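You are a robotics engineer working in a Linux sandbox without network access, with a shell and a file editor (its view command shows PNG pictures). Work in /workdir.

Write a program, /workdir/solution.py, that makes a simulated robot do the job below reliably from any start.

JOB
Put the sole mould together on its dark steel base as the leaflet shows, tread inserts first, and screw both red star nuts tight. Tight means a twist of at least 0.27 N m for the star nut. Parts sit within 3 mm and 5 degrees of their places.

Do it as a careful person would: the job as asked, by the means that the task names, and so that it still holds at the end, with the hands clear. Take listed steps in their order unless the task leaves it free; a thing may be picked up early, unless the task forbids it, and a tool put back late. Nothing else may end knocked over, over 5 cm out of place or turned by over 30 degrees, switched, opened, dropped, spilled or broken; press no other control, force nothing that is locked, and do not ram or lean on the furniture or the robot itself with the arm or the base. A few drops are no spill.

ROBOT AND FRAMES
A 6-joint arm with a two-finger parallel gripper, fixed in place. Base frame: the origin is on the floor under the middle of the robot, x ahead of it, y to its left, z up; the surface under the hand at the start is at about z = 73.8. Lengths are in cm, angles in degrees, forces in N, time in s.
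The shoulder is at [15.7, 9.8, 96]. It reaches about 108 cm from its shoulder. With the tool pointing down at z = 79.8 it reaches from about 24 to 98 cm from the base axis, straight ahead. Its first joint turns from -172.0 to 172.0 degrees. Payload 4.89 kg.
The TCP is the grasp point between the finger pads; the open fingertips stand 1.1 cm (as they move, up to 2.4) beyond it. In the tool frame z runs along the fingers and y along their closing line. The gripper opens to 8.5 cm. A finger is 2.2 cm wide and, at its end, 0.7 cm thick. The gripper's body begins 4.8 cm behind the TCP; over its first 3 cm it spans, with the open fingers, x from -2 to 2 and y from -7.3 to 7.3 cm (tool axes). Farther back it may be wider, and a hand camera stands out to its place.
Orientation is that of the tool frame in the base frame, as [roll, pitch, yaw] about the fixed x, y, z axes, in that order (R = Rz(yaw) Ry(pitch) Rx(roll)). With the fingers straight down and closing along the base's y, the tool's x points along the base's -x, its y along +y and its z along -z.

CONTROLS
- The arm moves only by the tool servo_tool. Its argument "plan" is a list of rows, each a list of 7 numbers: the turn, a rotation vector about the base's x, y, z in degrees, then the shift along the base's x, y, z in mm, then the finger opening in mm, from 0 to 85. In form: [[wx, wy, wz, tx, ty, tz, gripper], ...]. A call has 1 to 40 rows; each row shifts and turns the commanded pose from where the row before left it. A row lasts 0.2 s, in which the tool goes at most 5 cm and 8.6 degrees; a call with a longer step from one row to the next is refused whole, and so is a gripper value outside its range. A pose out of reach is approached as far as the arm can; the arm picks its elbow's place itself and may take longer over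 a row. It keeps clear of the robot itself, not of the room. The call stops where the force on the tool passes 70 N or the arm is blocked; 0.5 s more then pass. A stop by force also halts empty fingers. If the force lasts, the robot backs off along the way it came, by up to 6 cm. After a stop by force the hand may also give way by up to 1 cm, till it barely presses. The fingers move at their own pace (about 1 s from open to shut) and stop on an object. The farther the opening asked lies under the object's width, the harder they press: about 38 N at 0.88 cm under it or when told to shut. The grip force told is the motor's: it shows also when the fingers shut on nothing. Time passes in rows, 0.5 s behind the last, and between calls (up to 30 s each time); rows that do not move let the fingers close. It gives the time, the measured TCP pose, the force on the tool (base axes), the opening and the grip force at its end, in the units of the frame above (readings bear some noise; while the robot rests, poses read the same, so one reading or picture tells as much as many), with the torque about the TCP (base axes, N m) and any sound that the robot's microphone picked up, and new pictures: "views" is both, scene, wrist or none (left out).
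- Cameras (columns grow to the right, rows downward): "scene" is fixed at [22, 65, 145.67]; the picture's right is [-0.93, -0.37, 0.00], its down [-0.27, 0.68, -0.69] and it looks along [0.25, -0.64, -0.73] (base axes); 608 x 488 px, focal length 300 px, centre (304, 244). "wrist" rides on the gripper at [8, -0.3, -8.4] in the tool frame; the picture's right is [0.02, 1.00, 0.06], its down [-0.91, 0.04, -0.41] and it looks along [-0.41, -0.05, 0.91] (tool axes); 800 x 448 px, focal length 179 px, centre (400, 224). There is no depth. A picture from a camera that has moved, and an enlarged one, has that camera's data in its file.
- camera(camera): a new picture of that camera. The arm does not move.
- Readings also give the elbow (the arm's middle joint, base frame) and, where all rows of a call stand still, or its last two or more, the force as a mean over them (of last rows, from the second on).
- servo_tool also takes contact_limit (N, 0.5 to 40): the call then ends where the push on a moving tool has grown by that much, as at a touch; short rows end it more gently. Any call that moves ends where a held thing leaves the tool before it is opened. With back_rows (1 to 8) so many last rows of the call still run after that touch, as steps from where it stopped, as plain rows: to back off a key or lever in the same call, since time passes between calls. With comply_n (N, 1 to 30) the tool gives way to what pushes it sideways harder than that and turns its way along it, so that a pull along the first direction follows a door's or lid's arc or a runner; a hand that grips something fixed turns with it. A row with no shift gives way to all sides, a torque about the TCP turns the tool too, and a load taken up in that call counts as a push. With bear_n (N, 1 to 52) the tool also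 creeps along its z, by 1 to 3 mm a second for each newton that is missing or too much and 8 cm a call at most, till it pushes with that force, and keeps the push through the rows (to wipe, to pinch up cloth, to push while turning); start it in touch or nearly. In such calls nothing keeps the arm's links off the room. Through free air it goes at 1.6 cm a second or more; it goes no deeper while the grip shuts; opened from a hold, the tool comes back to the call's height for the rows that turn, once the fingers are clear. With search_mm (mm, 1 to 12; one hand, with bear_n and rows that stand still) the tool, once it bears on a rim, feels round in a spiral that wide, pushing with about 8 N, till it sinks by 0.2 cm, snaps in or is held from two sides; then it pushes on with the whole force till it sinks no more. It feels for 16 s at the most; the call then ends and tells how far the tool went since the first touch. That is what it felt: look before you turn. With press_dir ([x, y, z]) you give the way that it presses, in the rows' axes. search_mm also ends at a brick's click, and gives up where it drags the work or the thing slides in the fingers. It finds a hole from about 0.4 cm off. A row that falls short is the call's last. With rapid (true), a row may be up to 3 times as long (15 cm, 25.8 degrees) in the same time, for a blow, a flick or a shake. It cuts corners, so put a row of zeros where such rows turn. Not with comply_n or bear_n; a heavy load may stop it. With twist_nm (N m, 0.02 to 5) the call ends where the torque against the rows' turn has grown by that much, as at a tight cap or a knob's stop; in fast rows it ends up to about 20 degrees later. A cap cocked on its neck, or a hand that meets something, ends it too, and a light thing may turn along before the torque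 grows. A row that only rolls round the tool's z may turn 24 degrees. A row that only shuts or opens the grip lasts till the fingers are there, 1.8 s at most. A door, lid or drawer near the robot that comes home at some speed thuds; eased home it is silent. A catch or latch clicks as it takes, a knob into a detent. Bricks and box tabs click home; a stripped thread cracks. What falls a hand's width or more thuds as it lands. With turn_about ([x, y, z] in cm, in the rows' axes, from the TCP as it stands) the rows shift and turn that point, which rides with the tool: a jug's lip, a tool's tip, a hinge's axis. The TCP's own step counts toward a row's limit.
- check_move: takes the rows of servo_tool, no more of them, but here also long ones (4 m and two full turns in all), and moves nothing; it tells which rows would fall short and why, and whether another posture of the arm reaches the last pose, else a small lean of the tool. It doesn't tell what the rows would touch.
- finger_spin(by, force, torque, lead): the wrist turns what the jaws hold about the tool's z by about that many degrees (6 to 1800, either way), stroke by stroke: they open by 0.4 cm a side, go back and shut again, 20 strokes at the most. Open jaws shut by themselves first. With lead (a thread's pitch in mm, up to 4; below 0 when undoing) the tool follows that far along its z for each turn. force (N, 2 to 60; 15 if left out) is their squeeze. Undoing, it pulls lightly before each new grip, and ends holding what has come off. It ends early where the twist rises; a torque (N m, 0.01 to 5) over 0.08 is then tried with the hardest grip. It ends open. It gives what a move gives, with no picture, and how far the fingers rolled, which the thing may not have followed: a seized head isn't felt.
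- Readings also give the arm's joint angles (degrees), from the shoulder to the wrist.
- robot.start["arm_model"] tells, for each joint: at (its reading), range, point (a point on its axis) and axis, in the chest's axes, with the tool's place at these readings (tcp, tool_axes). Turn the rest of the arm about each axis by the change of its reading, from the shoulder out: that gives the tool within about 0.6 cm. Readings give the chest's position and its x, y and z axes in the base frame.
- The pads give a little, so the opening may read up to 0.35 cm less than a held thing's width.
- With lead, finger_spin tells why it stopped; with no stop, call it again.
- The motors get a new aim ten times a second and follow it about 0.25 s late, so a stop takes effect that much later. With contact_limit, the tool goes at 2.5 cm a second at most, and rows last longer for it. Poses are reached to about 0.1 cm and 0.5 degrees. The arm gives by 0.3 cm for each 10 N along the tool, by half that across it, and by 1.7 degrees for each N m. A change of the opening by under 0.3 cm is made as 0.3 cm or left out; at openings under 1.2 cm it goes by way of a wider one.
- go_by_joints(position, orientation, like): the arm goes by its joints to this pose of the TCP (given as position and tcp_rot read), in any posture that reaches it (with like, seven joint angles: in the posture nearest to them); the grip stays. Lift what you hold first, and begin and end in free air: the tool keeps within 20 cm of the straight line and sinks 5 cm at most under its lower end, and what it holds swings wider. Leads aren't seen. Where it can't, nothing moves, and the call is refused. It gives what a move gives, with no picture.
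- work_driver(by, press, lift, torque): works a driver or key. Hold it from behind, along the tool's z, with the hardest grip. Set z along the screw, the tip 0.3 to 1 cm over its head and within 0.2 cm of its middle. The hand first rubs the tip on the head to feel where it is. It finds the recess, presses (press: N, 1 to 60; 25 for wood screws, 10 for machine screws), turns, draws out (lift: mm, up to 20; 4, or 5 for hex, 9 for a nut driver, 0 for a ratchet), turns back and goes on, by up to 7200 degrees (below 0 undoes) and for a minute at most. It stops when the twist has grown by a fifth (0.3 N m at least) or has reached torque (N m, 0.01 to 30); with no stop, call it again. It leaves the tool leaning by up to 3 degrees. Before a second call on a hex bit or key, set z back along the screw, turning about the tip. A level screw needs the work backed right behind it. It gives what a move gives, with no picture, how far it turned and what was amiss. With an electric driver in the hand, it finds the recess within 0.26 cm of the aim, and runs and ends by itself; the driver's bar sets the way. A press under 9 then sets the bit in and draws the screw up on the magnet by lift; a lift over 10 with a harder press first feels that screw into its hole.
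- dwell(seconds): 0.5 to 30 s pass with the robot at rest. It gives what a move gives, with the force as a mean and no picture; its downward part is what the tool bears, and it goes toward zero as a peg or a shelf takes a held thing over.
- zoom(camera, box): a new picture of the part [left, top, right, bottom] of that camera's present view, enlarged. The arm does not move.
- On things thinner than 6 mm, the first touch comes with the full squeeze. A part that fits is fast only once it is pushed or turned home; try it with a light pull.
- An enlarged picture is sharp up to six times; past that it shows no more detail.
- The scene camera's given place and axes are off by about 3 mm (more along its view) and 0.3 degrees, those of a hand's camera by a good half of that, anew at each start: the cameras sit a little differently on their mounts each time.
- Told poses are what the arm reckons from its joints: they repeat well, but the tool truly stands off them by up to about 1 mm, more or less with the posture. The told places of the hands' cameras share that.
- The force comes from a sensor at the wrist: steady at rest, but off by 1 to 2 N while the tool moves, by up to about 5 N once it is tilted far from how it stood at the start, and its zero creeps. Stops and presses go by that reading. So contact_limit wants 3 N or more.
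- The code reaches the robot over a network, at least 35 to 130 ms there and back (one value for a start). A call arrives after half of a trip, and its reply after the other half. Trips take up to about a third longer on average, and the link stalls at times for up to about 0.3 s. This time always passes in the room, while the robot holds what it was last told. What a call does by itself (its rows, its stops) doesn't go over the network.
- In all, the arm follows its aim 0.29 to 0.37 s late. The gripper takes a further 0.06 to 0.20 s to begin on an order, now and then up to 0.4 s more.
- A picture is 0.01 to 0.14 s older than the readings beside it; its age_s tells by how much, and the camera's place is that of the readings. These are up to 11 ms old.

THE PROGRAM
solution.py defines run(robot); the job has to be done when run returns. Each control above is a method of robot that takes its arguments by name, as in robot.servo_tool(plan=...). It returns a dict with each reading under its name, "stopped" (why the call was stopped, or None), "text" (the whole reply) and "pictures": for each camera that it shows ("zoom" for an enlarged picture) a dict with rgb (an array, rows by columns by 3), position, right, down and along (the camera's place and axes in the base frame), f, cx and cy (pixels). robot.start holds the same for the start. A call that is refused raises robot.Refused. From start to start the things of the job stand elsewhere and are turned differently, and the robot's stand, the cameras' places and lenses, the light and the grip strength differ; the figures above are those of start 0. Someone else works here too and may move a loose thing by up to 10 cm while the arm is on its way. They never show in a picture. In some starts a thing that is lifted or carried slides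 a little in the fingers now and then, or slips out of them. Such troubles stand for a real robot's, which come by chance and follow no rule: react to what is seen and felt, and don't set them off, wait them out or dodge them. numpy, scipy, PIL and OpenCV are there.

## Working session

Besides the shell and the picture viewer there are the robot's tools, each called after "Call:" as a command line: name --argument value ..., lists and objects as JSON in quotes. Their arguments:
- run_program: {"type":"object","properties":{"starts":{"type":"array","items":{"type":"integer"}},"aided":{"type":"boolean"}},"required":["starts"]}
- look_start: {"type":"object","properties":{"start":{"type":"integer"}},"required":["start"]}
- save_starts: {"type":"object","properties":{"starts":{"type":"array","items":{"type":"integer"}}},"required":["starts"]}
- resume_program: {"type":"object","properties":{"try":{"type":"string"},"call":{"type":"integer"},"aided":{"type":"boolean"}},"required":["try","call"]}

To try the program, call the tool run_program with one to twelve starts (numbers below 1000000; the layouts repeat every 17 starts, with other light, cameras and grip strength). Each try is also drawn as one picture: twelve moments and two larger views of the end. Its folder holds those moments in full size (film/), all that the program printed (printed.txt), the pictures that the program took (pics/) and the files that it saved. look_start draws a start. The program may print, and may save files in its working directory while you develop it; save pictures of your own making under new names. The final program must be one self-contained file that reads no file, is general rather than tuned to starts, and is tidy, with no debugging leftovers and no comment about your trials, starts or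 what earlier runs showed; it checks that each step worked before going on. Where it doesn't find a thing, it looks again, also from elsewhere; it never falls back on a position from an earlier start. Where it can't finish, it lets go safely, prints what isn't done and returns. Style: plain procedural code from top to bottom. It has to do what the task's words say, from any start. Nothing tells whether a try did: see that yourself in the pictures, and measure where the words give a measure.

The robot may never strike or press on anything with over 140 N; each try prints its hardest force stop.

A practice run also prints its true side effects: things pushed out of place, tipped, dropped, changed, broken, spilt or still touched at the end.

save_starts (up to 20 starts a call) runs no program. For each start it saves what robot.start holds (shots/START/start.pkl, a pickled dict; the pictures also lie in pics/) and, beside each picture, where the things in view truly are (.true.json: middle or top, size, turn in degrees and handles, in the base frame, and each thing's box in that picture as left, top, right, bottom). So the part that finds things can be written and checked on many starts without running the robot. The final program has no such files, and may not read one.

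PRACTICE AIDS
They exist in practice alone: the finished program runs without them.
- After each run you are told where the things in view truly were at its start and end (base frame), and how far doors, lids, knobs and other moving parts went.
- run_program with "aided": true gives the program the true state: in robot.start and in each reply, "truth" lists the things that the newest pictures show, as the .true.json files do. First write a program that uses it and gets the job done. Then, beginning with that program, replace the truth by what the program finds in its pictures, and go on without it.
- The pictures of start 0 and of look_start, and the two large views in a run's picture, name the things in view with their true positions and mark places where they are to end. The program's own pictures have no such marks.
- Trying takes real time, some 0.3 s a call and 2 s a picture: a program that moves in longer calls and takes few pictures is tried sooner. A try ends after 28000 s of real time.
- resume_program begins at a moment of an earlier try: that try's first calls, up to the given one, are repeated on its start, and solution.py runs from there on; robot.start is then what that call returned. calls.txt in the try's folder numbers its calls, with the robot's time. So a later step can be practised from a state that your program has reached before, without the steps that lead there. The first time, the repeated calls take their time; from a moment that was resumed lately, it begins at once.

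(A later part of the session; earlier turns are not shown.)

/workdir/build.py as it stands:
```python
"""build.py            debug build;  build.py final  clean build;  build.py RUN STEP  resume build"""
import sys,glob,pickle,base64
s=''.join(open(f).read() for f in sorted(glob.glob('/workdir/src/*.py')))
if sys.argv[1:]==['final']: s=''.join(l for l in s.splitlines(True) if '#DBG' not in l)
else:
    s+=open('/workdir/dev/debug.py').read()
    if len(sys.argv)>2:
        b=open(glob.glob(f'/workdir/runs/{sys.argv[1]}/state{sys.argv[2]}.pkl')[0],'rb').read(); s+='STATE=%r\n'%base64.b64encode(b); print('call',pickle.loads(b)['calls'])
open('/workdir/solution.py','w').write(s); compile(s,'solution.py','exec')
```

```bash
cd /workdir && python build.py && wc -l solution.py src/*.py
```

```text
  1573 solution.py
   109 src/00_head.py
   129 src/10_parts.py
   124 src/20_arm.py
   241 src/30_eye.py
   230 src/40_find.py
   232 src/50_plan.py
   108 src/60_look.py
   289 src/70_act.py
    54 src/80_run.py
  3089 total
```

```bash
cd /workdir && cat src/00_head.py src/10_parts.py src/20_arm.py
```

```text
"""Assemble the sole mould on its base and tighten both star nuts.

Lengths are in mm, angles in degrees and forces in N. A pose is a 4 x 4 matrix in
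the robot's base frame. Parts are found by matching their edges in pictures of the
wrist camera, which is first calibrated on the mould's base.
"""
from contextlib import suppress
from functools import lru_cache
from itertools import product
from types import SimpleNamespace as Record

import cv2
import numpy as np
from scipy import ndimage
from scipy.spatial.transform import Rotation


class Trouble(Exception):
    """A step did not work out."""


# ---------------------------------------------------------------- geometry

UP = np.array([0.0, 0.0, 1.0])


def pose(x=0.0, y=0.0, z=0.0, yaw=0.0, pitch=0.0, roll=0.0):
    a, b, c = np.cos(np.radians([yaw, pitch, roll]))
    p, q, r = np.sin(np.radians([yaw, pitch, roll]))
    return np.array([[a * b, a * q * r - p * c, a * q * c + p * r, x],
                     [p * b, p * q * r + a * c, p * q * c - a * r, y],
                     [-q, b * r, b * c, z],
                     [0, 0, 0, 1]])


def nudge(step):
    """The pose made of a shift and a rotation vector."""
    T = pose(*step[:3])
    T[:3, :3] = Rotation.from_rotvec(step[3:], degrees=True).as_matrix()
    return T


def inverse(T):
    return np.linalg.inv(T)


def apply(T, points):
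    return np.asarray(points, float) @ T[:3, :3].T + T[:3, 3]


def raised(T, height):
    T = T.copy()
    T[2, 3] += height
    return T


def turn_between(A, B):
    return Rotation.from_matrix(B[:3, :3] @ A[:3, :3].T).as_rotvec(degrees=True)


def length(v):
    return np.linalg.norm(v, axis=-1)


def unit(v):
    return v / (length(v)[..., None] + 1e-12)


def wrap(angle, period=360):
    return (angle + period / 2) % period - period / 2


def heading(v):
    return np.degrees(np.arctan2(v[1], v[0]))


def tilt_of(T):
    return np.degrees(np.arccos(np.clip(T[2, 2], -1, 1)))


def at_height(points, z):
    return np.c_[points, np.full(len(points), float(z))]


def circle(radius, x=0.0, y=0.0, n=36):
    a = np.arange(n) * 2 * np.pi / n
    return np.c_[x + radius * np.cos(a), y + radius * np.sin(a)]


def oblong(x, y, cut=0.5):
    """A rectangle with these half sizes and with its corners cut off."""
    half = np.array([(x, cut - y), (x, y - cut), (x - cut, y), (cut - x, y)], float)
    return np.vstack([half, -half])


def resample(outline, n):
    """n evenly spaced points on a closed outline, and its direction at each."""
    sides = np.roll(outline, -1, 0) - outline
    ends = np.cumsum(length(sides))
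    along = (np.arange(n) + 0.5) * ends[-1] / n
    i = np.searchsorted(ends, along)
    return outline[i] + sides[i] + unit(sides[i]) * (along - ends[i])[:, None], unit(sides[i])


def corners(box):
    """The corners of a box that is given by its ranges along x, y and z."""
    return np.array(list(product(*box)), float)


# ---------------------------------------------------------------- the things

def shape(tiers, rings=(), colour="any", count=1, period=360, rests=(0,)):
    """A thing's model.

    tiers are prisms (outline, bottom, top, chamfer), the widest first; rings are holes
    or marks (x, y, z, radius, goes through). The thing looks the same after a turn by
    period about its z (0: after any turn). rests are the pitches at which it can lie.
    """
    solids = []
    for outline, low, high, chamfer in tiers:
        outline = np.array(outline, float)
        if cv2.contourArea(outline.astype(np.float32), oriented=True) < 0:
            outline = outline[::-1]
        corner = outline.min(0) - 2
        mask = np.zeros(((outline.max(0) + 2 - corner) * 5).astype(int)[::-1], np.uint8)
        cv2.fillPoly(mask, [((outline - corner) * 5).round().astype(np.int32)], 1)
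        perimeter = cv2.arcLength(outline.astype(np.float32), True)
        rim, along = resample(outline, int(5.5 * perimeter ** 0.5))
        solids.append(Record(outline=outline, low=low, high=high, chamfer=chamfer, rim=rim,
                             along=along, corner=corner, mask=cv2.erode(mask, None, iterations=2),
                             points=np.vstack([at_height(rim, low), at_height(rim, high)])))
    body = solids[0]
    area = cv2.moments(body.outline.astype(np.float32))
    middle = np.array([area["m10"], area["m01"]]) / area["m00"]
    return Record(tiers=solids, body=body, rings=rings, colour=colour, count=count, period=period,
                  rests=rests, middle=np.r_[middle, (body.low + body.high) / 2],
                  radius=length(body.outline - middle).max(),
                  points=np.vstack([tier.points for tier in solids]))


HEEL = [(-26.9, 21), (-41.5, 21.5), (-54, 21.2), (-64.4, 19.7), (-72.2, 16.2), (-77.6, 11.5),
        (-80.5, 6), (-81.4, 0), (-80.7, -5.4), (-78.1, -10.5), (-73, -15.5), (-65.8, -19.3),
        (-55.6, -21), (-41.6, -21.7), (-26.9, -22.4)]
WAIST = [(-25.1, 21.2), (-13.9, 20.8), (0.4, 22.8), (12.9, 25.3), (24.9, 27.9), (33.2, 29),
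         (33.2, -29.2), (21.5, -29.1), (5.7, -27.2), (-6.7, -24.9), (-18, -23.6), (-25.1, -22.9)]
TOE = [(35, 29.3), (48.5, 28.8), (59.2, 26.5), (67.9, 22.3), (75.5, 16.8), (80.1, 10.3),
       (81.9, 3.4), (81, -4.1), (78, -10), (70.2, -17.9), (60.8, -23.2), (47.5, -26.9), (35, -28.6)]
ORANGE = [(-98, 1.1), (-98, 52), (-96.8, 54.8), (-94, 55.9), (94, 55.9), (96.8, 54.8),
          (98, 52), (98, 1.1), (83.1, 1.1), (82.4, 10), (77.1, 17.8), (69.7, 23.8),
          (60.2, 28.4), (49, 30.8), (36.9, 31.5), (24.6, 29.9), (0.2, 24.9), (-13.2, 23),
          (-40.5, 23.4), (-53.7, 23.2), (-65.2, 21.8), (-73.7, 18), (-79.8, 12.8), (-82.4, 8),
          (-83.1, 1.1)]
GREEN = [(-98, -1.1), (-98, -52), (-96.8, -54.8), (-94, -55.9), (94, -55.9), (96.8, -54.8),
         (98, -52), (98, -1.1), (82.6, -1.1), (82.1, -4.4), (78.1, -12.2), (71.3, -19.1),
         (61.4, -24.8), (47.8, -28.5), (33.7, -30.3), (19.8, -30.6), (-19.1, -25), (-31.5, -24.1),
         (-56, -22.9), (-67, -21.1), (-74.9, -17), (-80.5, -11.6), (-82.6, -7.5), (-83.2, -1.1)]
STAR = [(13 * np.cos(a) + 7 * np.cos(a + b), 13 * np.sin(a) + 7 * np.sin(a + b))
        for a in np.radians(range(30, 360, 60)) for b in np.radians(np.arange(-98, 98, 19.6))]
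PIN_PLACES = [(-70, 44), (70, 44), (-70, -44), (70, -44)]
STUD_PLACES = [(-111, 0), (111, 0)]
VENT_PLACES = [(-52, 0), (52, 0)]
DOWELS = [(-68, 4), (-40, 2.8), (-16, 4), (24, 2.8), (46, 4), (68, 2.8)]
RACK_SLOTS = (-75, -25, 25, 75)
BASE_HEIGHT = 24

# Hue, its tolerance, and the least and greatest saturation.
COLOURS = {"red": (0, 17, 0.35, 1), "copper": (21, 15, 0.35, 1), "brass": (46, 22, 0.25, 1),
           "blue": (220, 25, 0.3, 1), "steel": (0, 180, 0, 0.3), "any": (0, 180, 0, 1)}

SHAPES = {
    "base": shape([(oblong(135, 65, 3), -BASE_HEIGHT, 0, 1)]
                  + [(circle(r, x, n=12), 0, 7, 1.2) for x, r in DOWELS]
                  + [(circle(5, *p, n=18), 0, 40, 1) for p in STUD_PLACES]
                  + [(oblong(12, 12) + (x, 0), -BASE_HEIGHT, -18, 2) for x in (-146, 146)],
                  [(*p, -1, 6.3, False) for p in PIN_PLACES]
                  + [(112, y, 0.2, 6, False) for y in (-44, 44)]),
    "leaflet": shape([(oblong(210, 150) + (0, 150), -3, 0, 0),
                      (oblong(200.5, 43.5) + (0, 51.2), 0, 0.1, 0),
                      (oblong(59, 28.2) + (126, 45.3), 0, 0.1, 0)]),
    "top plate": shape([(oblong(127.2, 56, 39), 0, 8, 0.5), (oblong(31.5, 14, 3), 8, 24, 0.8)],
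                       [(*p, 7.6, 6.9, True) for p in PIN_PLACES]
                       + [(*p, 7.6, 6.2, True) for p in STUD_PLACES]
                       + [(*p, 7.6, 3.5, True) for p in VENT_PLACES]
                       + [(0, 0, 23.4, 6.4, False)], "steel", period=180),
    "rack": shape([(oblong(100, 18, 2), 0, 26, 0.8)], [(25, 0, 25.5, 3.8, False)], count=2),
    "orange wall": shape([(ORANGE, 0, 14, 0.5)],
                         [(-70, 44, 13.7, 6.8, True), (70, 44, 13.7, 6.8, True),
                          (88, 44, 14.1, 6, False)], "steel"),
    "green wall": shape([(GREEN, 0, 14, 0.5)],
                        [(-70, -44, 13.7, 6.8, True), (70, -44, 13.7, 6.8, True),
                         (88, -44, 14.1, 6, False)], "steel"),
    "heel insert": shape([(HEEL, 0, 8.7, 0.4)], [(-68, 0, 8.4, 4.7, True), (-40, 0, 8.4, 3.5, True)],
                         "brass", rests=(0, 90, 180)),
    "waist insert": shape([(WAIST, 0, 9, 0.4)],
                          [(-16, 0, 8.7, 4.7, True), (4, 0, 8.7, 8.7, True), (24, 0, 8.7, 3.5, True)],
                          "brass", rests=(0, 90, 180)),
    "toe insert": shape([(TOE, 0, 8.7, 0.4)], [(46, 0, 8.4, 4.7, True), (68, 0, 8.4, 3.5, True)],
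                        "brass", rests=(0, -90, 180)),
    "star nut": shape([(STAR, 9, 21, 1), (circle(9), 0, 9, 0)], [(0, 0, 20.5, 5.9, False)],
                      "red", count=2, period=60, rests=(0, 90, 180)),
    "collar": shape([(circle(14), 0, 9, 0.2)], [(0, 0, 8.8, 5.7, True)], "steel", count=2, period=0),
    "sprue bush": shape([(circle(12), 22, 32, 1), (circle(6), 0, 22, 0)], [(0, 0, 32, 3.5, False)],
                        "brass", period=0, rests=(0, 75, 180)),
    "size slug": shape([(circle(8), 0, 13, 0.6)], [], "copper", period=0, rests=(0, 90)),
    "vent pin": shape([(circle(7), 8, 20, 1.2), (circle(3, n=18), 0, 8, 0)], [],
                      "blue", count=2, period=0, rests=(0, 90, 180)),
    "guide pin": shape([(circle(6), 2.5, 50, 2.5), (circle(4), 0, 2.5, 0)], [(0, 0, 50, 3.5, False)],
                       count=4, period=0, rests=(90,)),
}


def make_thing(kind, T):
    return Record(kind=kind, shape=SHAPES[kind], pose=T, score=0.0, placed=False, drags=0)


def put(thing, T, **changes):
    """A copy of the thing at another pose."""
    return Record(**{**vars(thing), "pose": T, **changes})


def centre(thing):
    return apply(thing.pose, thing.shape.middle)


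def distance_to(thing, T):
    """How far the thing stands off the pose T, leaving aside turns that do not change it."""
    period = thing.shape.period
    points = thing.shape.points if period > 60 else thing.shape.points * UP
    return min(length(apply(thing.pose, points) - apply(T @ pose(yaw=yaw), points)).max()
               for yaw in range(0, 360, period or 360))


def within(tier, points):
    """Which points, in the thing's own frame, lie inside the tier's outline."""
    cell = np.clip((points[..., :2] - tier.corner) * 5, 0, np.array(tier.mask.shape[::-1]) - 1)
    return tier.mask[cell[..., 1].astype(int), cell[..., 0].astype(int)] > 0


# ---------------------------------------------------------------- the arm

SHOULDER = np.array([60, 0, 960])    # where the first two joints' axes meet
WRIST = np.array([0, 0, -242])       # where the last two meet, in the tool frame
OFFSET = 134                         # how far the wrist stands out of the arm's plane
DOWN = pose(pitch=180)               # fingers straight down, camera on the robot's side

arm = Record(robot=None, reply=None, at=None, aim=None, grip=85.0, held=None, hold=None)


def note(reply):
    arm.reply = reply
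    arm.at = pose(*np.multiply(reply["position"], 10), *reply["tcp_rot"][::-1])
    return reply


def tool(x, y, z, yaw=0.0, lean=0.0, roll=0.0):
    """A tool pose; lean turns it about the fingers' closing line."""
    return pose(x, y, z, yaw, lean, roll) @ DOWN


def first_joint(T):
    wrist = apply(T, WRIST)[:2] - SHOULDER[:2]
    return heading(wrist) - np.degrees(np.arcsin(min(1, OFFSET / length(wrist))))


def forearm_end(T):
    """Both ends of the link between the forearm and the wrist, for a tool pose."""
    sideways = pose(yaw=first_joint(T))[:3, 1]
    outer = apply(T, WRIST) + 100 * unit(np.cross(sideways, T[:3, 2]))
    return outer - OFFSET * sideways, outer


def reachable(T):
    stretch = forearm_end(T)[0] - SHOULDER
    return length(stretch) < 808 and length(stretch[:2]) > 165


def within_reach(T):
    """The pose, shifted towards the middle of the arm's range until the arm gets there."""
    out = T[:2, 3] - SHOULDER[:2]
    for radius in np.linspace(length(out), 550, 100):
        shifted = pose(*unit(out) * radius - out) @ T
        if reachable(shifted):
            break
    return shifted


def coordinates(T):
    """The arguments of tool() for a pose, with the yaw in the wrist's range."""
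    yaw, lean, roll = Rotation.from_matrix((T @ DOWN)[:3, :3]).as_euler("ZYX", degrees=True)
    middle = first_joint(T)
    return np.r_[T[:3, 3], middle + wrap(yaw - middle), lean, roll]


def between(A, B, step):
    """Tool poses on the straight way from A to B, at most step mm apart."""
    a, b = coordinates(A), coordinates(B)
    n = int(max(length((b - a)[:3]) / step, length((b - a)[3:]) / 7.5)) + 1
    return [tool(*c) for c in np.linspace(a, b, n + 1)]


def move(*goals, step=30, rest=1, **options):
    """Go straight from pose to pose, step mm a row, then rest some rows. False if stopped."""
    aims = [arm.aim]
    for goal in goals:
        if not np.allclose(goal, aims[-1]):
            aims += between(aims[-1], goal, step)[1:]
    aims += [goals[-1]] * max(rest, len(aims) == 1)
    rows = [np.r_[turn_between(A, B), (B - A)[:3, 3], arm.grip].tolist() for A, B in zip(aims, aims[1:])]
    for i in range(0, len(rows), 40):
        if note(arm.robot.servo_tool(plan=rows[i:i + 40], **options))["stopped"]:
            arm.aim = arm.at.copy()
            return False
    drifted = rest >= 3 and length((arm.at - aims[-1])[:3, 3]) > 1.2
    arm.aim = arm.at.copy() if drifted else aims[-1]
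    return True


def bear(force, shift=(0, 0, 0), **options):
    """Push straight down with this force, and keep pushing through a shift."""
    n = int(length(shift) / 6)
    plan = [[0, 0, 0, 0, 0, 0, arm.grip]] * 3 + [[0, 0, 0, *np.divide(shift, n or 1).tolist(), arm.grip]] * n
    note(arm.robot.servo_tool(plan=plan, bear_n=force, press_dir=[0, 0, -1], **options))
    arm.aim = arm.at.copy()


def settle(goal, tolerance):
    """Go to a pose nearby, and take out the error that the joints leave."""
    move(goal, step=15)
    for _ in range(4):
        error = (goal - arm.at)[:3, 3]
        if length(error * (1, 1, 0.5)) < tolerance:
            break
        move(pose(*0.8 * error) @ arm.aim, rest=0)


def set_grip(width):
    arm.grip = float(np.clip(width, 0, 85))
    note(arm.robot.servo_tool(plan=[[0, 0, 0, 0, 0, 0, arm.grip]]))


def opening():
    return 10 * arm.reply["gripper_width"]


def holding():
    return opening() > arm.grip + 4


def fingertip(width):
    """How far the fingertips stand beyond the TCP at this opening."""
    return np.sqrt(55 ** 2 - (width / 2 - 6.2) ** 2) - 31.2


def finger_boxes(width):
    """Boxes round both fingers, in the tool frame."""
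    half, tip = width / 2, fingertip(width)
    boxes = [((-11, 11), (half, half + 7.5), (tip - 38, tip)),
             ((-9, 9), (half + 2, half + 12), (tip - 38, tip - 17)),
             ((-14, 14), (half + 2, half + 24), (tip - 52, tip - 38)),
             ((-20, 20), (half + 2, half / 2 + 52), (-78, tip - 52))]
    return boxes + [(x, (-y[1], -y[0]), z) for x, y, z in boxes]
```

```bash
cd /workdir && cat src/60_look.py src/80_run.py
```

```text
# ---------------------------------------------------------------- looking around

def travel(goal):
    if not move(*route(goal), step=32 if arm.held else 48, rest=3):
        raise Trouble("the arm was stopped on its way: " + arm.reply["stopped"])


def look_at(point, radius):
    """A scan of what lies within this radius of a point: a view, and the patch's corners."""
    view = mask_leaflet(look(point + at_height(circle(radius), 0)))
    return Record(views=[view], low=point[:2] - radius, high=point[:2] + radius)


def find_base():
    """Find the base, and calibrate the camera on it from all sides."""
    _, points, directions = pattern("base", 0)
    for x, y in ((620, 0), (620, -180), (620, 180), (480, 0), (740, 0)):
        move(tool(x, y, 1070), rest=3)
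        middle = np.array([x, y, 762])
        views = [look(middle + at_height(oblong(150, 300), 0))]
        guesses = []
        for z in range(748, 777, 7):
            plan = make_plan(views, z, middle[:2] - (220, 380), middle[:2] + (220, 380))
            guesses += [(share, pose(u, v, z, yaw))
                        for u, v, yaw, share in match(plan, points, directions, np.arange(0, 360, 0.8))[:1]]
        share, T = max(guesses, key=lambda guess: guess[0], default=(0, None))
        if share > 0.85:
            break
    else:
        raise Trouble("the base was not found")
    base = fit(make_thing("base", T), views, (5, 5, 10, 0.01, 0.01, 5))
    for yaw, lean in ((120, 0), (40, 0), (0, -20), (0, 20), (-60, 0), (-150, 0)):
        x, y, z = base.pose[:3, 3]
        move(tool(x, y, z + 150, first_joint(tool(x, y, z)) + yaw + 12, lean) @ pose(-25), rest=3)
        views.append(look(apply(base.pose, base.shape.points)))
    for span in (4, 1.5):
        base = fit(base, views, (9, 9, 10, 0.01, 0.01, 5), span=span, calibrate=True)
    if base.score < 0.5:
        raise Trouble("the camera could not be calibrated on the base")
    bench.base, bench.level = base, base.pose[2, 3] - BASE_HEIGHT
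    print('base', base.score, base.pose[:3, 3], heading(base.pose[:, 0]), eye.error[:3, 3], turn_between(np.eye(4), eye.error))  #DBG


def survey(shift=0):
    """Look over the whole table; shift moves the places from which it is seen."""
    views = []
    for bearing, radius in ((48, 430), (42, 770), (15, 770), (-15, 770), (-42, 770), (-48, 430), (0, 410)):
        radial = pose(*SHOULDER[:2], bench.level, bearing + 7 * shift) @ pose(radius + 35 * abs(shift))
        station = within_reach(radial @ tool(0, 0, 335, 0, -4))
        if bench.leaflet:
            travel(station)
        else:
            move(raised(arm.aim, station[2, 3] - arm.aim[2, 3]), station, step=48, rest=3)
        for ahead in (-90, 140):
            views.append(look(apply(radial, at_height(circle(1, n=4) * (125, 290) + (ahead, 0), 0))))
    bench.leaflet = bench.leaflet or find_leaflet(views[4:8])
    if not bench.leaflet:
        raise Trouble("the leaflet, which the arm must keep clear of, was not found")
    review(Record(views=[mask_leaflet(view) for view in views], low=BENCH_LOW, high=BENCH_HIGH))
    dump_world(views)  #DBG


def look_from_two_sides(point, radius, height, turn=0):
    """A scan of a patch round a point, in two views from this height."""
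    scans = []
    bearing = heading(point - SHOULDER)
    for side in (-1, 1):
        spot = pose(*point, bearing) @ pose(50) @ pose(yaw=turn) @ pose(0, side * 0.45 * height, height)
        station = within_reach(tool(*spot[:3, 3], bearing))
        points = np.vstack([apply(station, finger_points(85)), arm_points(station)])
        station = within_reach(raised(station, max(0, 25 - headroom(obstacles().wide, points))))
        travel(station)
        if arm.grip < 85:
            set_grip(85)
        scans.append(look_at(point, radius))
    scans[0].views += scans[1].views
    return scans[0]


def examine(part):
    """Look closely at how a part lies."""
    radius = part.shape.radius
    scan = look_from_two_sides(centre(part), radius + 30, 100 + radius)
    found = candidates(part.kind, scan, {0, max(0, round(floor_of(part)))}, [part.pose])
    twins = [t for t in things_of(part.kind) if t is not part]
    found = [f for f in found if all(length(centre(f) - centre(t)) > 12 for t in twins)]
    print('  examine', [(round(float(f.score), 2), round(tilt_of(f.pose)), round(float(floor_of(f)), 1)) for f in found[:4]]); shot('examine', scan.views, found[:1])  #DBG
    part.score = 0.0
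    if not found:
        raise Trouble("it is no longer where it was")
    part.pose, part.score = found[0].pose, found[0].score


def locate(kind, seat):
    """The loose part of this kind that is nearest to its seat; looks for it if none is known."""
    for search in range(6):
        loose = [t for t in things_of(kind) if not t.placed]
        if loose:
            return min(loose, key=lambda t: length(centre(t) - seat[:3, 3]))
        if search < 2:
            for lost in [t for t in bench.things if t.kind == kind and not t.placed]:
                review(look_from_two_sides(np.r_[centre(lost)[:2], bench.level],
                                           lost.shape.radius + 115, 230, 60 * search))
        elif search < 5:
            survey((1, -1, 0)[search - 2])
    raise Trouble(f"no loose {kind} was found")


# ---------------------------------------------------------------- the job

# The leaflet's steps: each part, and its place on the base.
CAVITY = ([(kind, (0, 0, 0)) for kind in ("waist insert", "heel insert", "toe insert")]
          + [("size slug", (4, 0, 0))]
          + [("guide pin", (*p, -18)) for p in PIN_PLACES]
          + [("orange wall", (0, 0, 0)), ("green wall", (0, 0, 0))])
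LID = ([("top plate", (0, 0, 14))]
       + [("vent pin", (*p, 14)) for p in VENT_PLACES]
       + [("sprue bush", (0, 0, 16))])
COLLARS = [("collar", (*p, 22)) for p in STUD_PLACES]
NUTS = [("star nut", (*p, 31)) for p in STUD_PLACES]


def prepare(robot):
    """Calibrate the camera, and find what is on the table."""
    picture = robot.start["pictures"]["wrist"]
    eye.mount, eye.error = inverse(arm.at) @ camera_pose(picture), np.eye(4)
    eye.f, eye.size = picture["f"], np.array(picture["rgb"].shape[1::-1])
    find_base()
    survey()


def withdraw():
    """Set down what may still be held, and take the hand clear of the work."""
    if arm.held:
        move(raised(arm.aim, bench.level - arm.aim[2, 3]), step=3, contact_limit=6)
        let_go()
    move(within_reach(raised(arm.aim, max(0, 950 - arm.aim[2, 3]))), rest=3)


def run(robot):
    arm.robot = robot
    note(robot.start)
    arm.aim, arm.grip, arm.held = arm.at.copy(), 85.0, None
    bench.base, bench.leaflet, bench.things = None, None, []
    undone = ["tightening the nuts"]
    resume(robot)  #DBG
    try:
        prepare(robot)
        assemble(CAVITY)
        assemble(LID + COLLARS)
        assemble(LID + NUTS)
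        tighten_both([place for _, place in NUTS])
        undone = []
        assemble(LID + NUTS)
        print("The mould is assembled and both star nuts are tight.")
    except (Trouble, robot.Refused) as trouble:
        parts = [kind for kind in HANDLING if sum(t.placed for t in things_of(kind)) < SHAPES[kind].count]
        print(f"Stopped: {trouble}. Not done: {', '.join(parts + undone)}.")
    withdraw()
    finish()  #DBG
```

```bash
cd /workdir && cat src/70_act.py
```

```text
# ---------------------------------------------------------------- handling parts

PITCH = 1.5      # of the studs' thread
TORQUE = 0.42    # N m; a star nut is tight from 0.27 on


def grip(part, way):
    """Take a last look at the part, and close the fingers on it in the planned way."""
    width = min(85, way.width + 2 * way.gap)
    travel(within_reach(raised(way.pick, 60)))
    set_grip(max(width, 50))
    before = put(part, part.pose)
    scan = look_at(centre(part), part.shape.radius + 35)
    review(scan)
    shift = centre(part) - centre(before)
    print('  close look', round(part.score, 2), shift, turn_between(before.pose, part.pose)); shot('pick', scan.views, [part])  #DBG
    if part.score < min(0.65, before.score - 0.15) or distance_to(part, before.pose) > 4:
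        raise Trouble("it is no longer where it was")
    change = part.pose @ inverse(before.pose) if part.shape.period else pose(*shift)
    goal = change @ way.pick
    set_grip(width)
    settle(raised(goal, 22), 0.6)
    if not move(raised(arm.aim, -22), step=4, contact_limit=6) and arm.at[2, 3] > goal[2, 3] + 2:
        part.score = 0.0
        raise Trouble("the fingers met something on the way down")
    print('  at pick', (inverse(goal) @ arm.at)[:3, 3], turn_between(goal, arm.at), arm.reply['contact_force'])  #DBG
    set_grip(way.width - 10)
    print('  gripped', round(opening(), 1), 'of', round(way.width, 1), arm.reply['grip_force'], arm.reply['contact_force'])  #DBG
    if abs(opening() - way.width + 1) > 4.5:
        part.score = 0.0
        set_grip(width)
        raise Trouble("the fingers did not close on it")
    arm.held, arm.hold = part, pose(*(inverse(arm.at) @ goal)[:3, 3] * (1, 0, 1)) @ way.hold


def let_go(gap=3):
    arm.held.pose, arm.held = arm.at @ arm.hold, None
    set_grip(opening() + 2 * gap + 1)
    move(raised(arm.aim, 10), within_reach(raised(arm.aim, 50)), step=20, rest=3)


def check_hold():
    """See how the held part sits between the fingers."""
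    if not holding():
        raise Trouble("it slipped out of the fingers")
    part = put(arm.held, arm.at @ arm.hold)
    points = apply(part.pose, part.shape.points)
    view = look(points + 8 * unit(points - centre(part)))
    stray = (3, 0.5, 2, 0.5, 10, 3 if part.shape.period else 0.5)
    best = fit(part, [view], stray, frame=arm.at)
    if best.score < 0.75:
        tips = arm.at @ pose(z=fingertip(opening()) - 4)
        for x, z, pitch in product((-4, 0, 4), (-3, 0, 3, 6), (-30, -15, -6, 0, 6, 15, 30)):
            guess = put(part, tips @ pose(x, 0, z, 0, pitch) @ inverse(tips) @ part.pose)
            guess = fit(guess, [view], stray, frame=arm.at)
            guess.score -= 0.1
            best = max(best, guess, key=lambda thing: thing.score)
    print('  hold', round(best.score, 2), (centre(best) - centre(part)) @ arm.at[:3, :3], turn_between(part.pose, best.pose) @ arm.at[:3, :3], round(opening(), 1)); shot('hold', [view], [best])  #DBG
    if best.score < 0.3:
        raise Trouble("it is not seen between the fingers")
    arm.hold = inverse(arm.at) @ best.pose


def tool_for(goal):
    """The tool pose that puts the held part at the goal."""
    if not arm.held.shape.period:
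        goal = goal @ pose(yaw=turn_between(goal, arm.at @ arm.hold) @ goal[:3, 2])
    return goal @ inverse(arm.hold)


def lower_to(height):
    """Lower the tool gently to this height. False if the held part sticks before that."""
    move(raised(arm.aim, height - 0.5 - arm.at[2, 3]), step=2, contact_limit=7)
    print('  down', arm.at[:2, 3], round(arm.at[2, 3] - height, 1), arm.reply['contact_force'], arm.reply['ft_torque'], str(arm.reply['stopped'])[:40], arm.reply['time'])  #DBG
    if not holding():
        raise Trouble("it slipped out of the fingers")
    return arm.at[2, 3] < height + 1


def twist_in(height):
    """Turn a round part that sticks to and fro, until the tool gets down to this height."""
    axis, room = arm.aim @ arm.hold, obstacles(arm.held)
    for yaw in (25, -25, 45, -45):
        turned = axis @ pose(yaw=yaw) @ inverse(arm.hold)
        if stance(raised(turned, height - turned[2, 3]), opening(), room)[0] < np.inf:
            print('  twist', yaw)  #DBG
            move(raised(turned, arm.aim[2, 3] - turned[2, 3]), contact_limit=15)
            if lower_to(height):
                return True
    return False


def insert(way):
    """Lower the held part into its seat, or onto the table."""
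    target, depth = way.target, way.target.how.depth
    for attempt in range(4):
        check_hold()
        goal = tool_for(way.goal)
        tips = apply(goal, finger_points(round(way.width)))[:, 2].min()
        drop = max(way.drop, target.how.hover, target.floor + 1 - tips)
        askew = tilt_of(arm.hold) < 177 or abs(arm.hold[0, 3]) > 1.8
        if drop > target.how.drop + 2 or tilt_of(goal) < 120 or target.screwed and askew:
            raise Trouble("it has shifted too far in the fingers")
        rim, end = goal[2, 3] + depth, goal[2, 3] + drop
        settle(raised(goal, max(depth, drop) + 2.5), 0.3)
        print('  over', goal[:2, 3], (arm.at - goal)[:3, 3], turn_between(goal, arm.at), 'drop', round(drop, 1), arm.reply['contact_force'], arm.reply['time'])  #DBG
        if lower_to(end):
            return
        if arm.at[2, 3] > rim - 0.7 or target.screwed or attempt:
            bear(10, search_mm=2)
            print('  search', (arm.at - goal)[:3, 3], arm.reply['contact_force'], arm.reply['ft_torque'], arm.reply['time'], extra())  #DBG
            if target.screwed or lower_to(end):
                return
        if not arm.held.shape.period and arm.at[2, 3] < rim and twist_in(end):
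            return
        move(raised(arm.aim, rim + 10 - arm.at[2, 3]), step=6, rest=3)
    raise Trouble("it does not go into its seat")


def set_down(way):
    """After a mishap, put what is still held back where it was taken, and open the fingers."""
    print('  set down', holding(), opening(), arm.at[:3, 3], arm.reply['time'], CALLS[0])  #DBG
    arm.held.score = 0.0
    if holding() and move(*route(raised(way.pick, 35)), rest=3):
        miss = centre(put(arm.held, way.start)) - centre(put(arm.held, way.pick @ arm.hold))
        settle(pose(*miss[:2], 35) @ way.pick, 0.4)
    if holding():
        move(raised(arm.aim, bench.level - arm.aim[2, 3]), step=3, contact_limit=6)
    let_go()


def spin(angle, **options):
    """Screw the nut under the hand down by this angle. False if it stiffened before that."""
    while angle > 30:
        reply = note(arm.robot.finger_spin(by=min(angle, 1800), lead=PITCH, **options))
        print('  spin', arm.at[2, 3] - arm.aim[2, 3], reply['time'], opening(), reply['ft_torque'], extra())  #DBG
        arm.aim, arm.grip = arm.at.copy(), opening()
        if reply["stopped"]:
            return False
        angle -= max(30, reply["fingers rolled"])
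    return True


def check_place(part, goal):
    """See whether the part that was just let go lies at the goal; else look closer."""
    views = look_at(centre(put(part, goal)), part.shape.radius + 15).views
    guesses = [put(part, goal @ pose(yaw=yaw)) for yaw in range(0, 60 if part.kind == "star nut" else 1, 10)]
    fits = [fit(guess, views, (3, 3, 0.01, 0.01, 0.01, 5), neighbours(guess)) for guess in guesses]
    seen = max(fits, key=lambda thing: thing.score)
    print('  after', round(seen.score, 2), centre(seen) - centre(guesses[0]), turn_between(goal, seen.pose)); shot('after', views, [seen])  #DBG
    part.pose, part.score = seen.pose, seen.score
    if not is_at(part, goal):
        examine(part)


def carry(part, way):
    """Take the part to its target; a star nut is run down to a little short of its seat."""
    print(part.kind, 't', arm.reply['time'], 'calls', CALLS[0], 'at', centre(part), 'tilt', round(tilt_of(part.pose)), 'cost', round(way.cost, 1), 'pick', coordinates(way.pick), 'gaps', way.gap, way.end_gap, 'put', coordinates(way.goal @ inverse(way.hold)), 'depth', way.target.how.depth)  #DBG
    grip(part, way)
    try:
        x, y, z = centre(part) - centre(put(part, way.goal))
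        part_way_in = not part.shape.period and np.hypot(x, y) < 1.5 and 0 < z < way.target.how.depth
        if not (part_way_in and twist_in(arm.at[2, 3] - z + max(1, way.drop))):
            if not move(raised(arm.aim, 30), step=5, contact_limit=25):
                raise Trouble("it could not be lifted")
            print('  lifted', round(opening(), 1), arm.reply['contact_force'], arm.reply['ft_torque'])  #DBG
            travel(raised(way.goal @ inverse(arm.hold), way.target.how.depth + 15))
            insert(way)
    except Trouble:
        set_down(way)
        raise
    if way.target.screwed:
        spin(360 * (way.target.how.depth - 2) / PITCH)
    let_go(min(3, way.end_gap))
    check_place(part, way.goal)


def drag(part, press, shift):
    """Slide a flat part along the table under the shut fingers."""
    print('drag', part.kind, 't', arm.reply['time'], 'calls', CALLS[0], centre(part), coordinates(press), shift)  #DBG
    part.drags += 1
    travel(raised(press, 25))
    set_grip(0)
    part.score = 0.0
    move(raised(arm.aim, -30), step=4, contact_limit=5)
    if abs(arm.at[2, 3] - press[2, 3]) < 3:
        bear(20, shift)
        print('  dragged', (arm.at - press)[:3, 3], arm.reply['contact_force'], arm.reply['stopped'])  #DBG
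        part.pose = pose(*shift) @ part.pose
    move(within_reach(raised(arm.aim, 40)), rest=3)


def move_on(part, targets, tries=3):
    """Make one move that brings the part nearer to a target, or that clears its way."""
    if part.kind == "vent pin" or tilt_of(part.pose) > 2 or floor_of(part) > 6 or part.score < 0.65:
        examine(part)
    near = [t for t in neighbours(part) if t.kind in HANDLING and not t.placed]
    in_the_way = [t for t in near if lies_over(t, part)]
    if not in_the_way:
        way = first_plan(part, targets)
        flat = part.kind in FLAT_KINDS and tilt_of(part.pose) < 3 and floor_of(part) < 3
        awkward = not way or way.gap < 3 or part.shape.period and tilt_of(way.pick) < 168
        if flat and awkward and part.drags < 3:
            slide = plan_drag(part)
            if slide:
                return drag(part, *slide)
        if way:
            return carry(part, way)
        in_the_way = [t for t in near if first_plan(part, targets, t)] + near
    if not in_the_way or not tries:
        raise Trouble("there is no room to grip it")
    return move_on(in_the_way[0], [], tries - 1)


def install(kind, seat):
    """Get a part of this kind into its seat."""
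    for attempt in range(10):
        part = locate(kind, seat)
        if is_at(part, seat):
            part.placed = True
            part.pose = part.pose if kind == "star nut" else seat
            return
        try:
            move_on(part, [seat_target(kind, seat)])
        except Trouble as trouble:
            print(f"{kind}: {trouble}; trying again")
    raise Trouble(f"the {kind} could not be put in its seat")


def inspect(parts):
    """See whether these placed parts are still in their seats; any that is not is loose again."""
    scan = look_from_two_sides(bench.base.pose[:3, 3], 135, 150)
    for part in parts:
        seat = part.pose
        seen = fit(part, scan.views, (2, 2, 3, 0.1, 0.1, 2), neighbours(part))
        print('  inspect', part.kind, round(seen.score, 2), centre(seen) - centre(part))  #DBG
        if not is_at(seen, seat):
            with suppress(Trouble):
                examine(part)
            part.placed = is_at(part, seat)
    shot('inspect', scan.views, parts)  #DBG
    return all(part.placed for part in parts)


def placed_at(kind, seat):
    return [t for t in things_of(kind) if t.placed and distance_to(t, seat) < 20]


def assemble(steps):
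    """Install these parts in turn, and see that they have all stayed in their seats."""
    seats = [(kind, bench.base.pose @ pose(*place)) for kind, place in steps]
    for _ in range(3):
        for kind, seat in seats:
            if not placed_at(kind, seat):
                checkpoint()  #DBG
                install(kind, seat)
        if inspect([part for kind, seat in seats for part in placed_at(kind, seat)]):
            return
    raise Trouble("a part does not stay in its seat")


def tighten(seat):
    """Screw the star nut on this seat tight."""
    nut = min(things_of("star nut"), key=lambda t: distance_to(t, seat))
    turn = wrap(heading(nut.pose[:, 0]) - heading(seat[:3, 3]), 60) + heading(seat[:3, 3])
    over = tool(*seat[:2, 3], seat[2, 3] + 9 + fingertip(36), turn)
    travel(raised(over, 25))
    set_grip(50)
    settle(raised(over, 16), 0.3)
    if not move(raised(arm.aim, -16), step=4, contact_limit=8):
        raise Trouble("the fingers met something on the way down to a star nut")
    arm.held, arm.hold = nut, inverse(arm.at) @ nut.pose
    tight = not spin(3000, torque=TORQUE) and "torque asked" in arm.reply["stopped"]
    let_go()
    check_place(nut, seat)
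    return tight and is_at(nut, seat)


def tighten_both(places):
    """Tighten the nuts in turn, until each has also held the torque after the other."""
    results = []
    checkpoint()  #DBG
    for place in places * 4:
        results.append(tighten(bench.base.pose @ pose(*place)))
        if results[-3:] == [True] * 3:
            return
    raise Trouble("the star nuts do not come tight")
```

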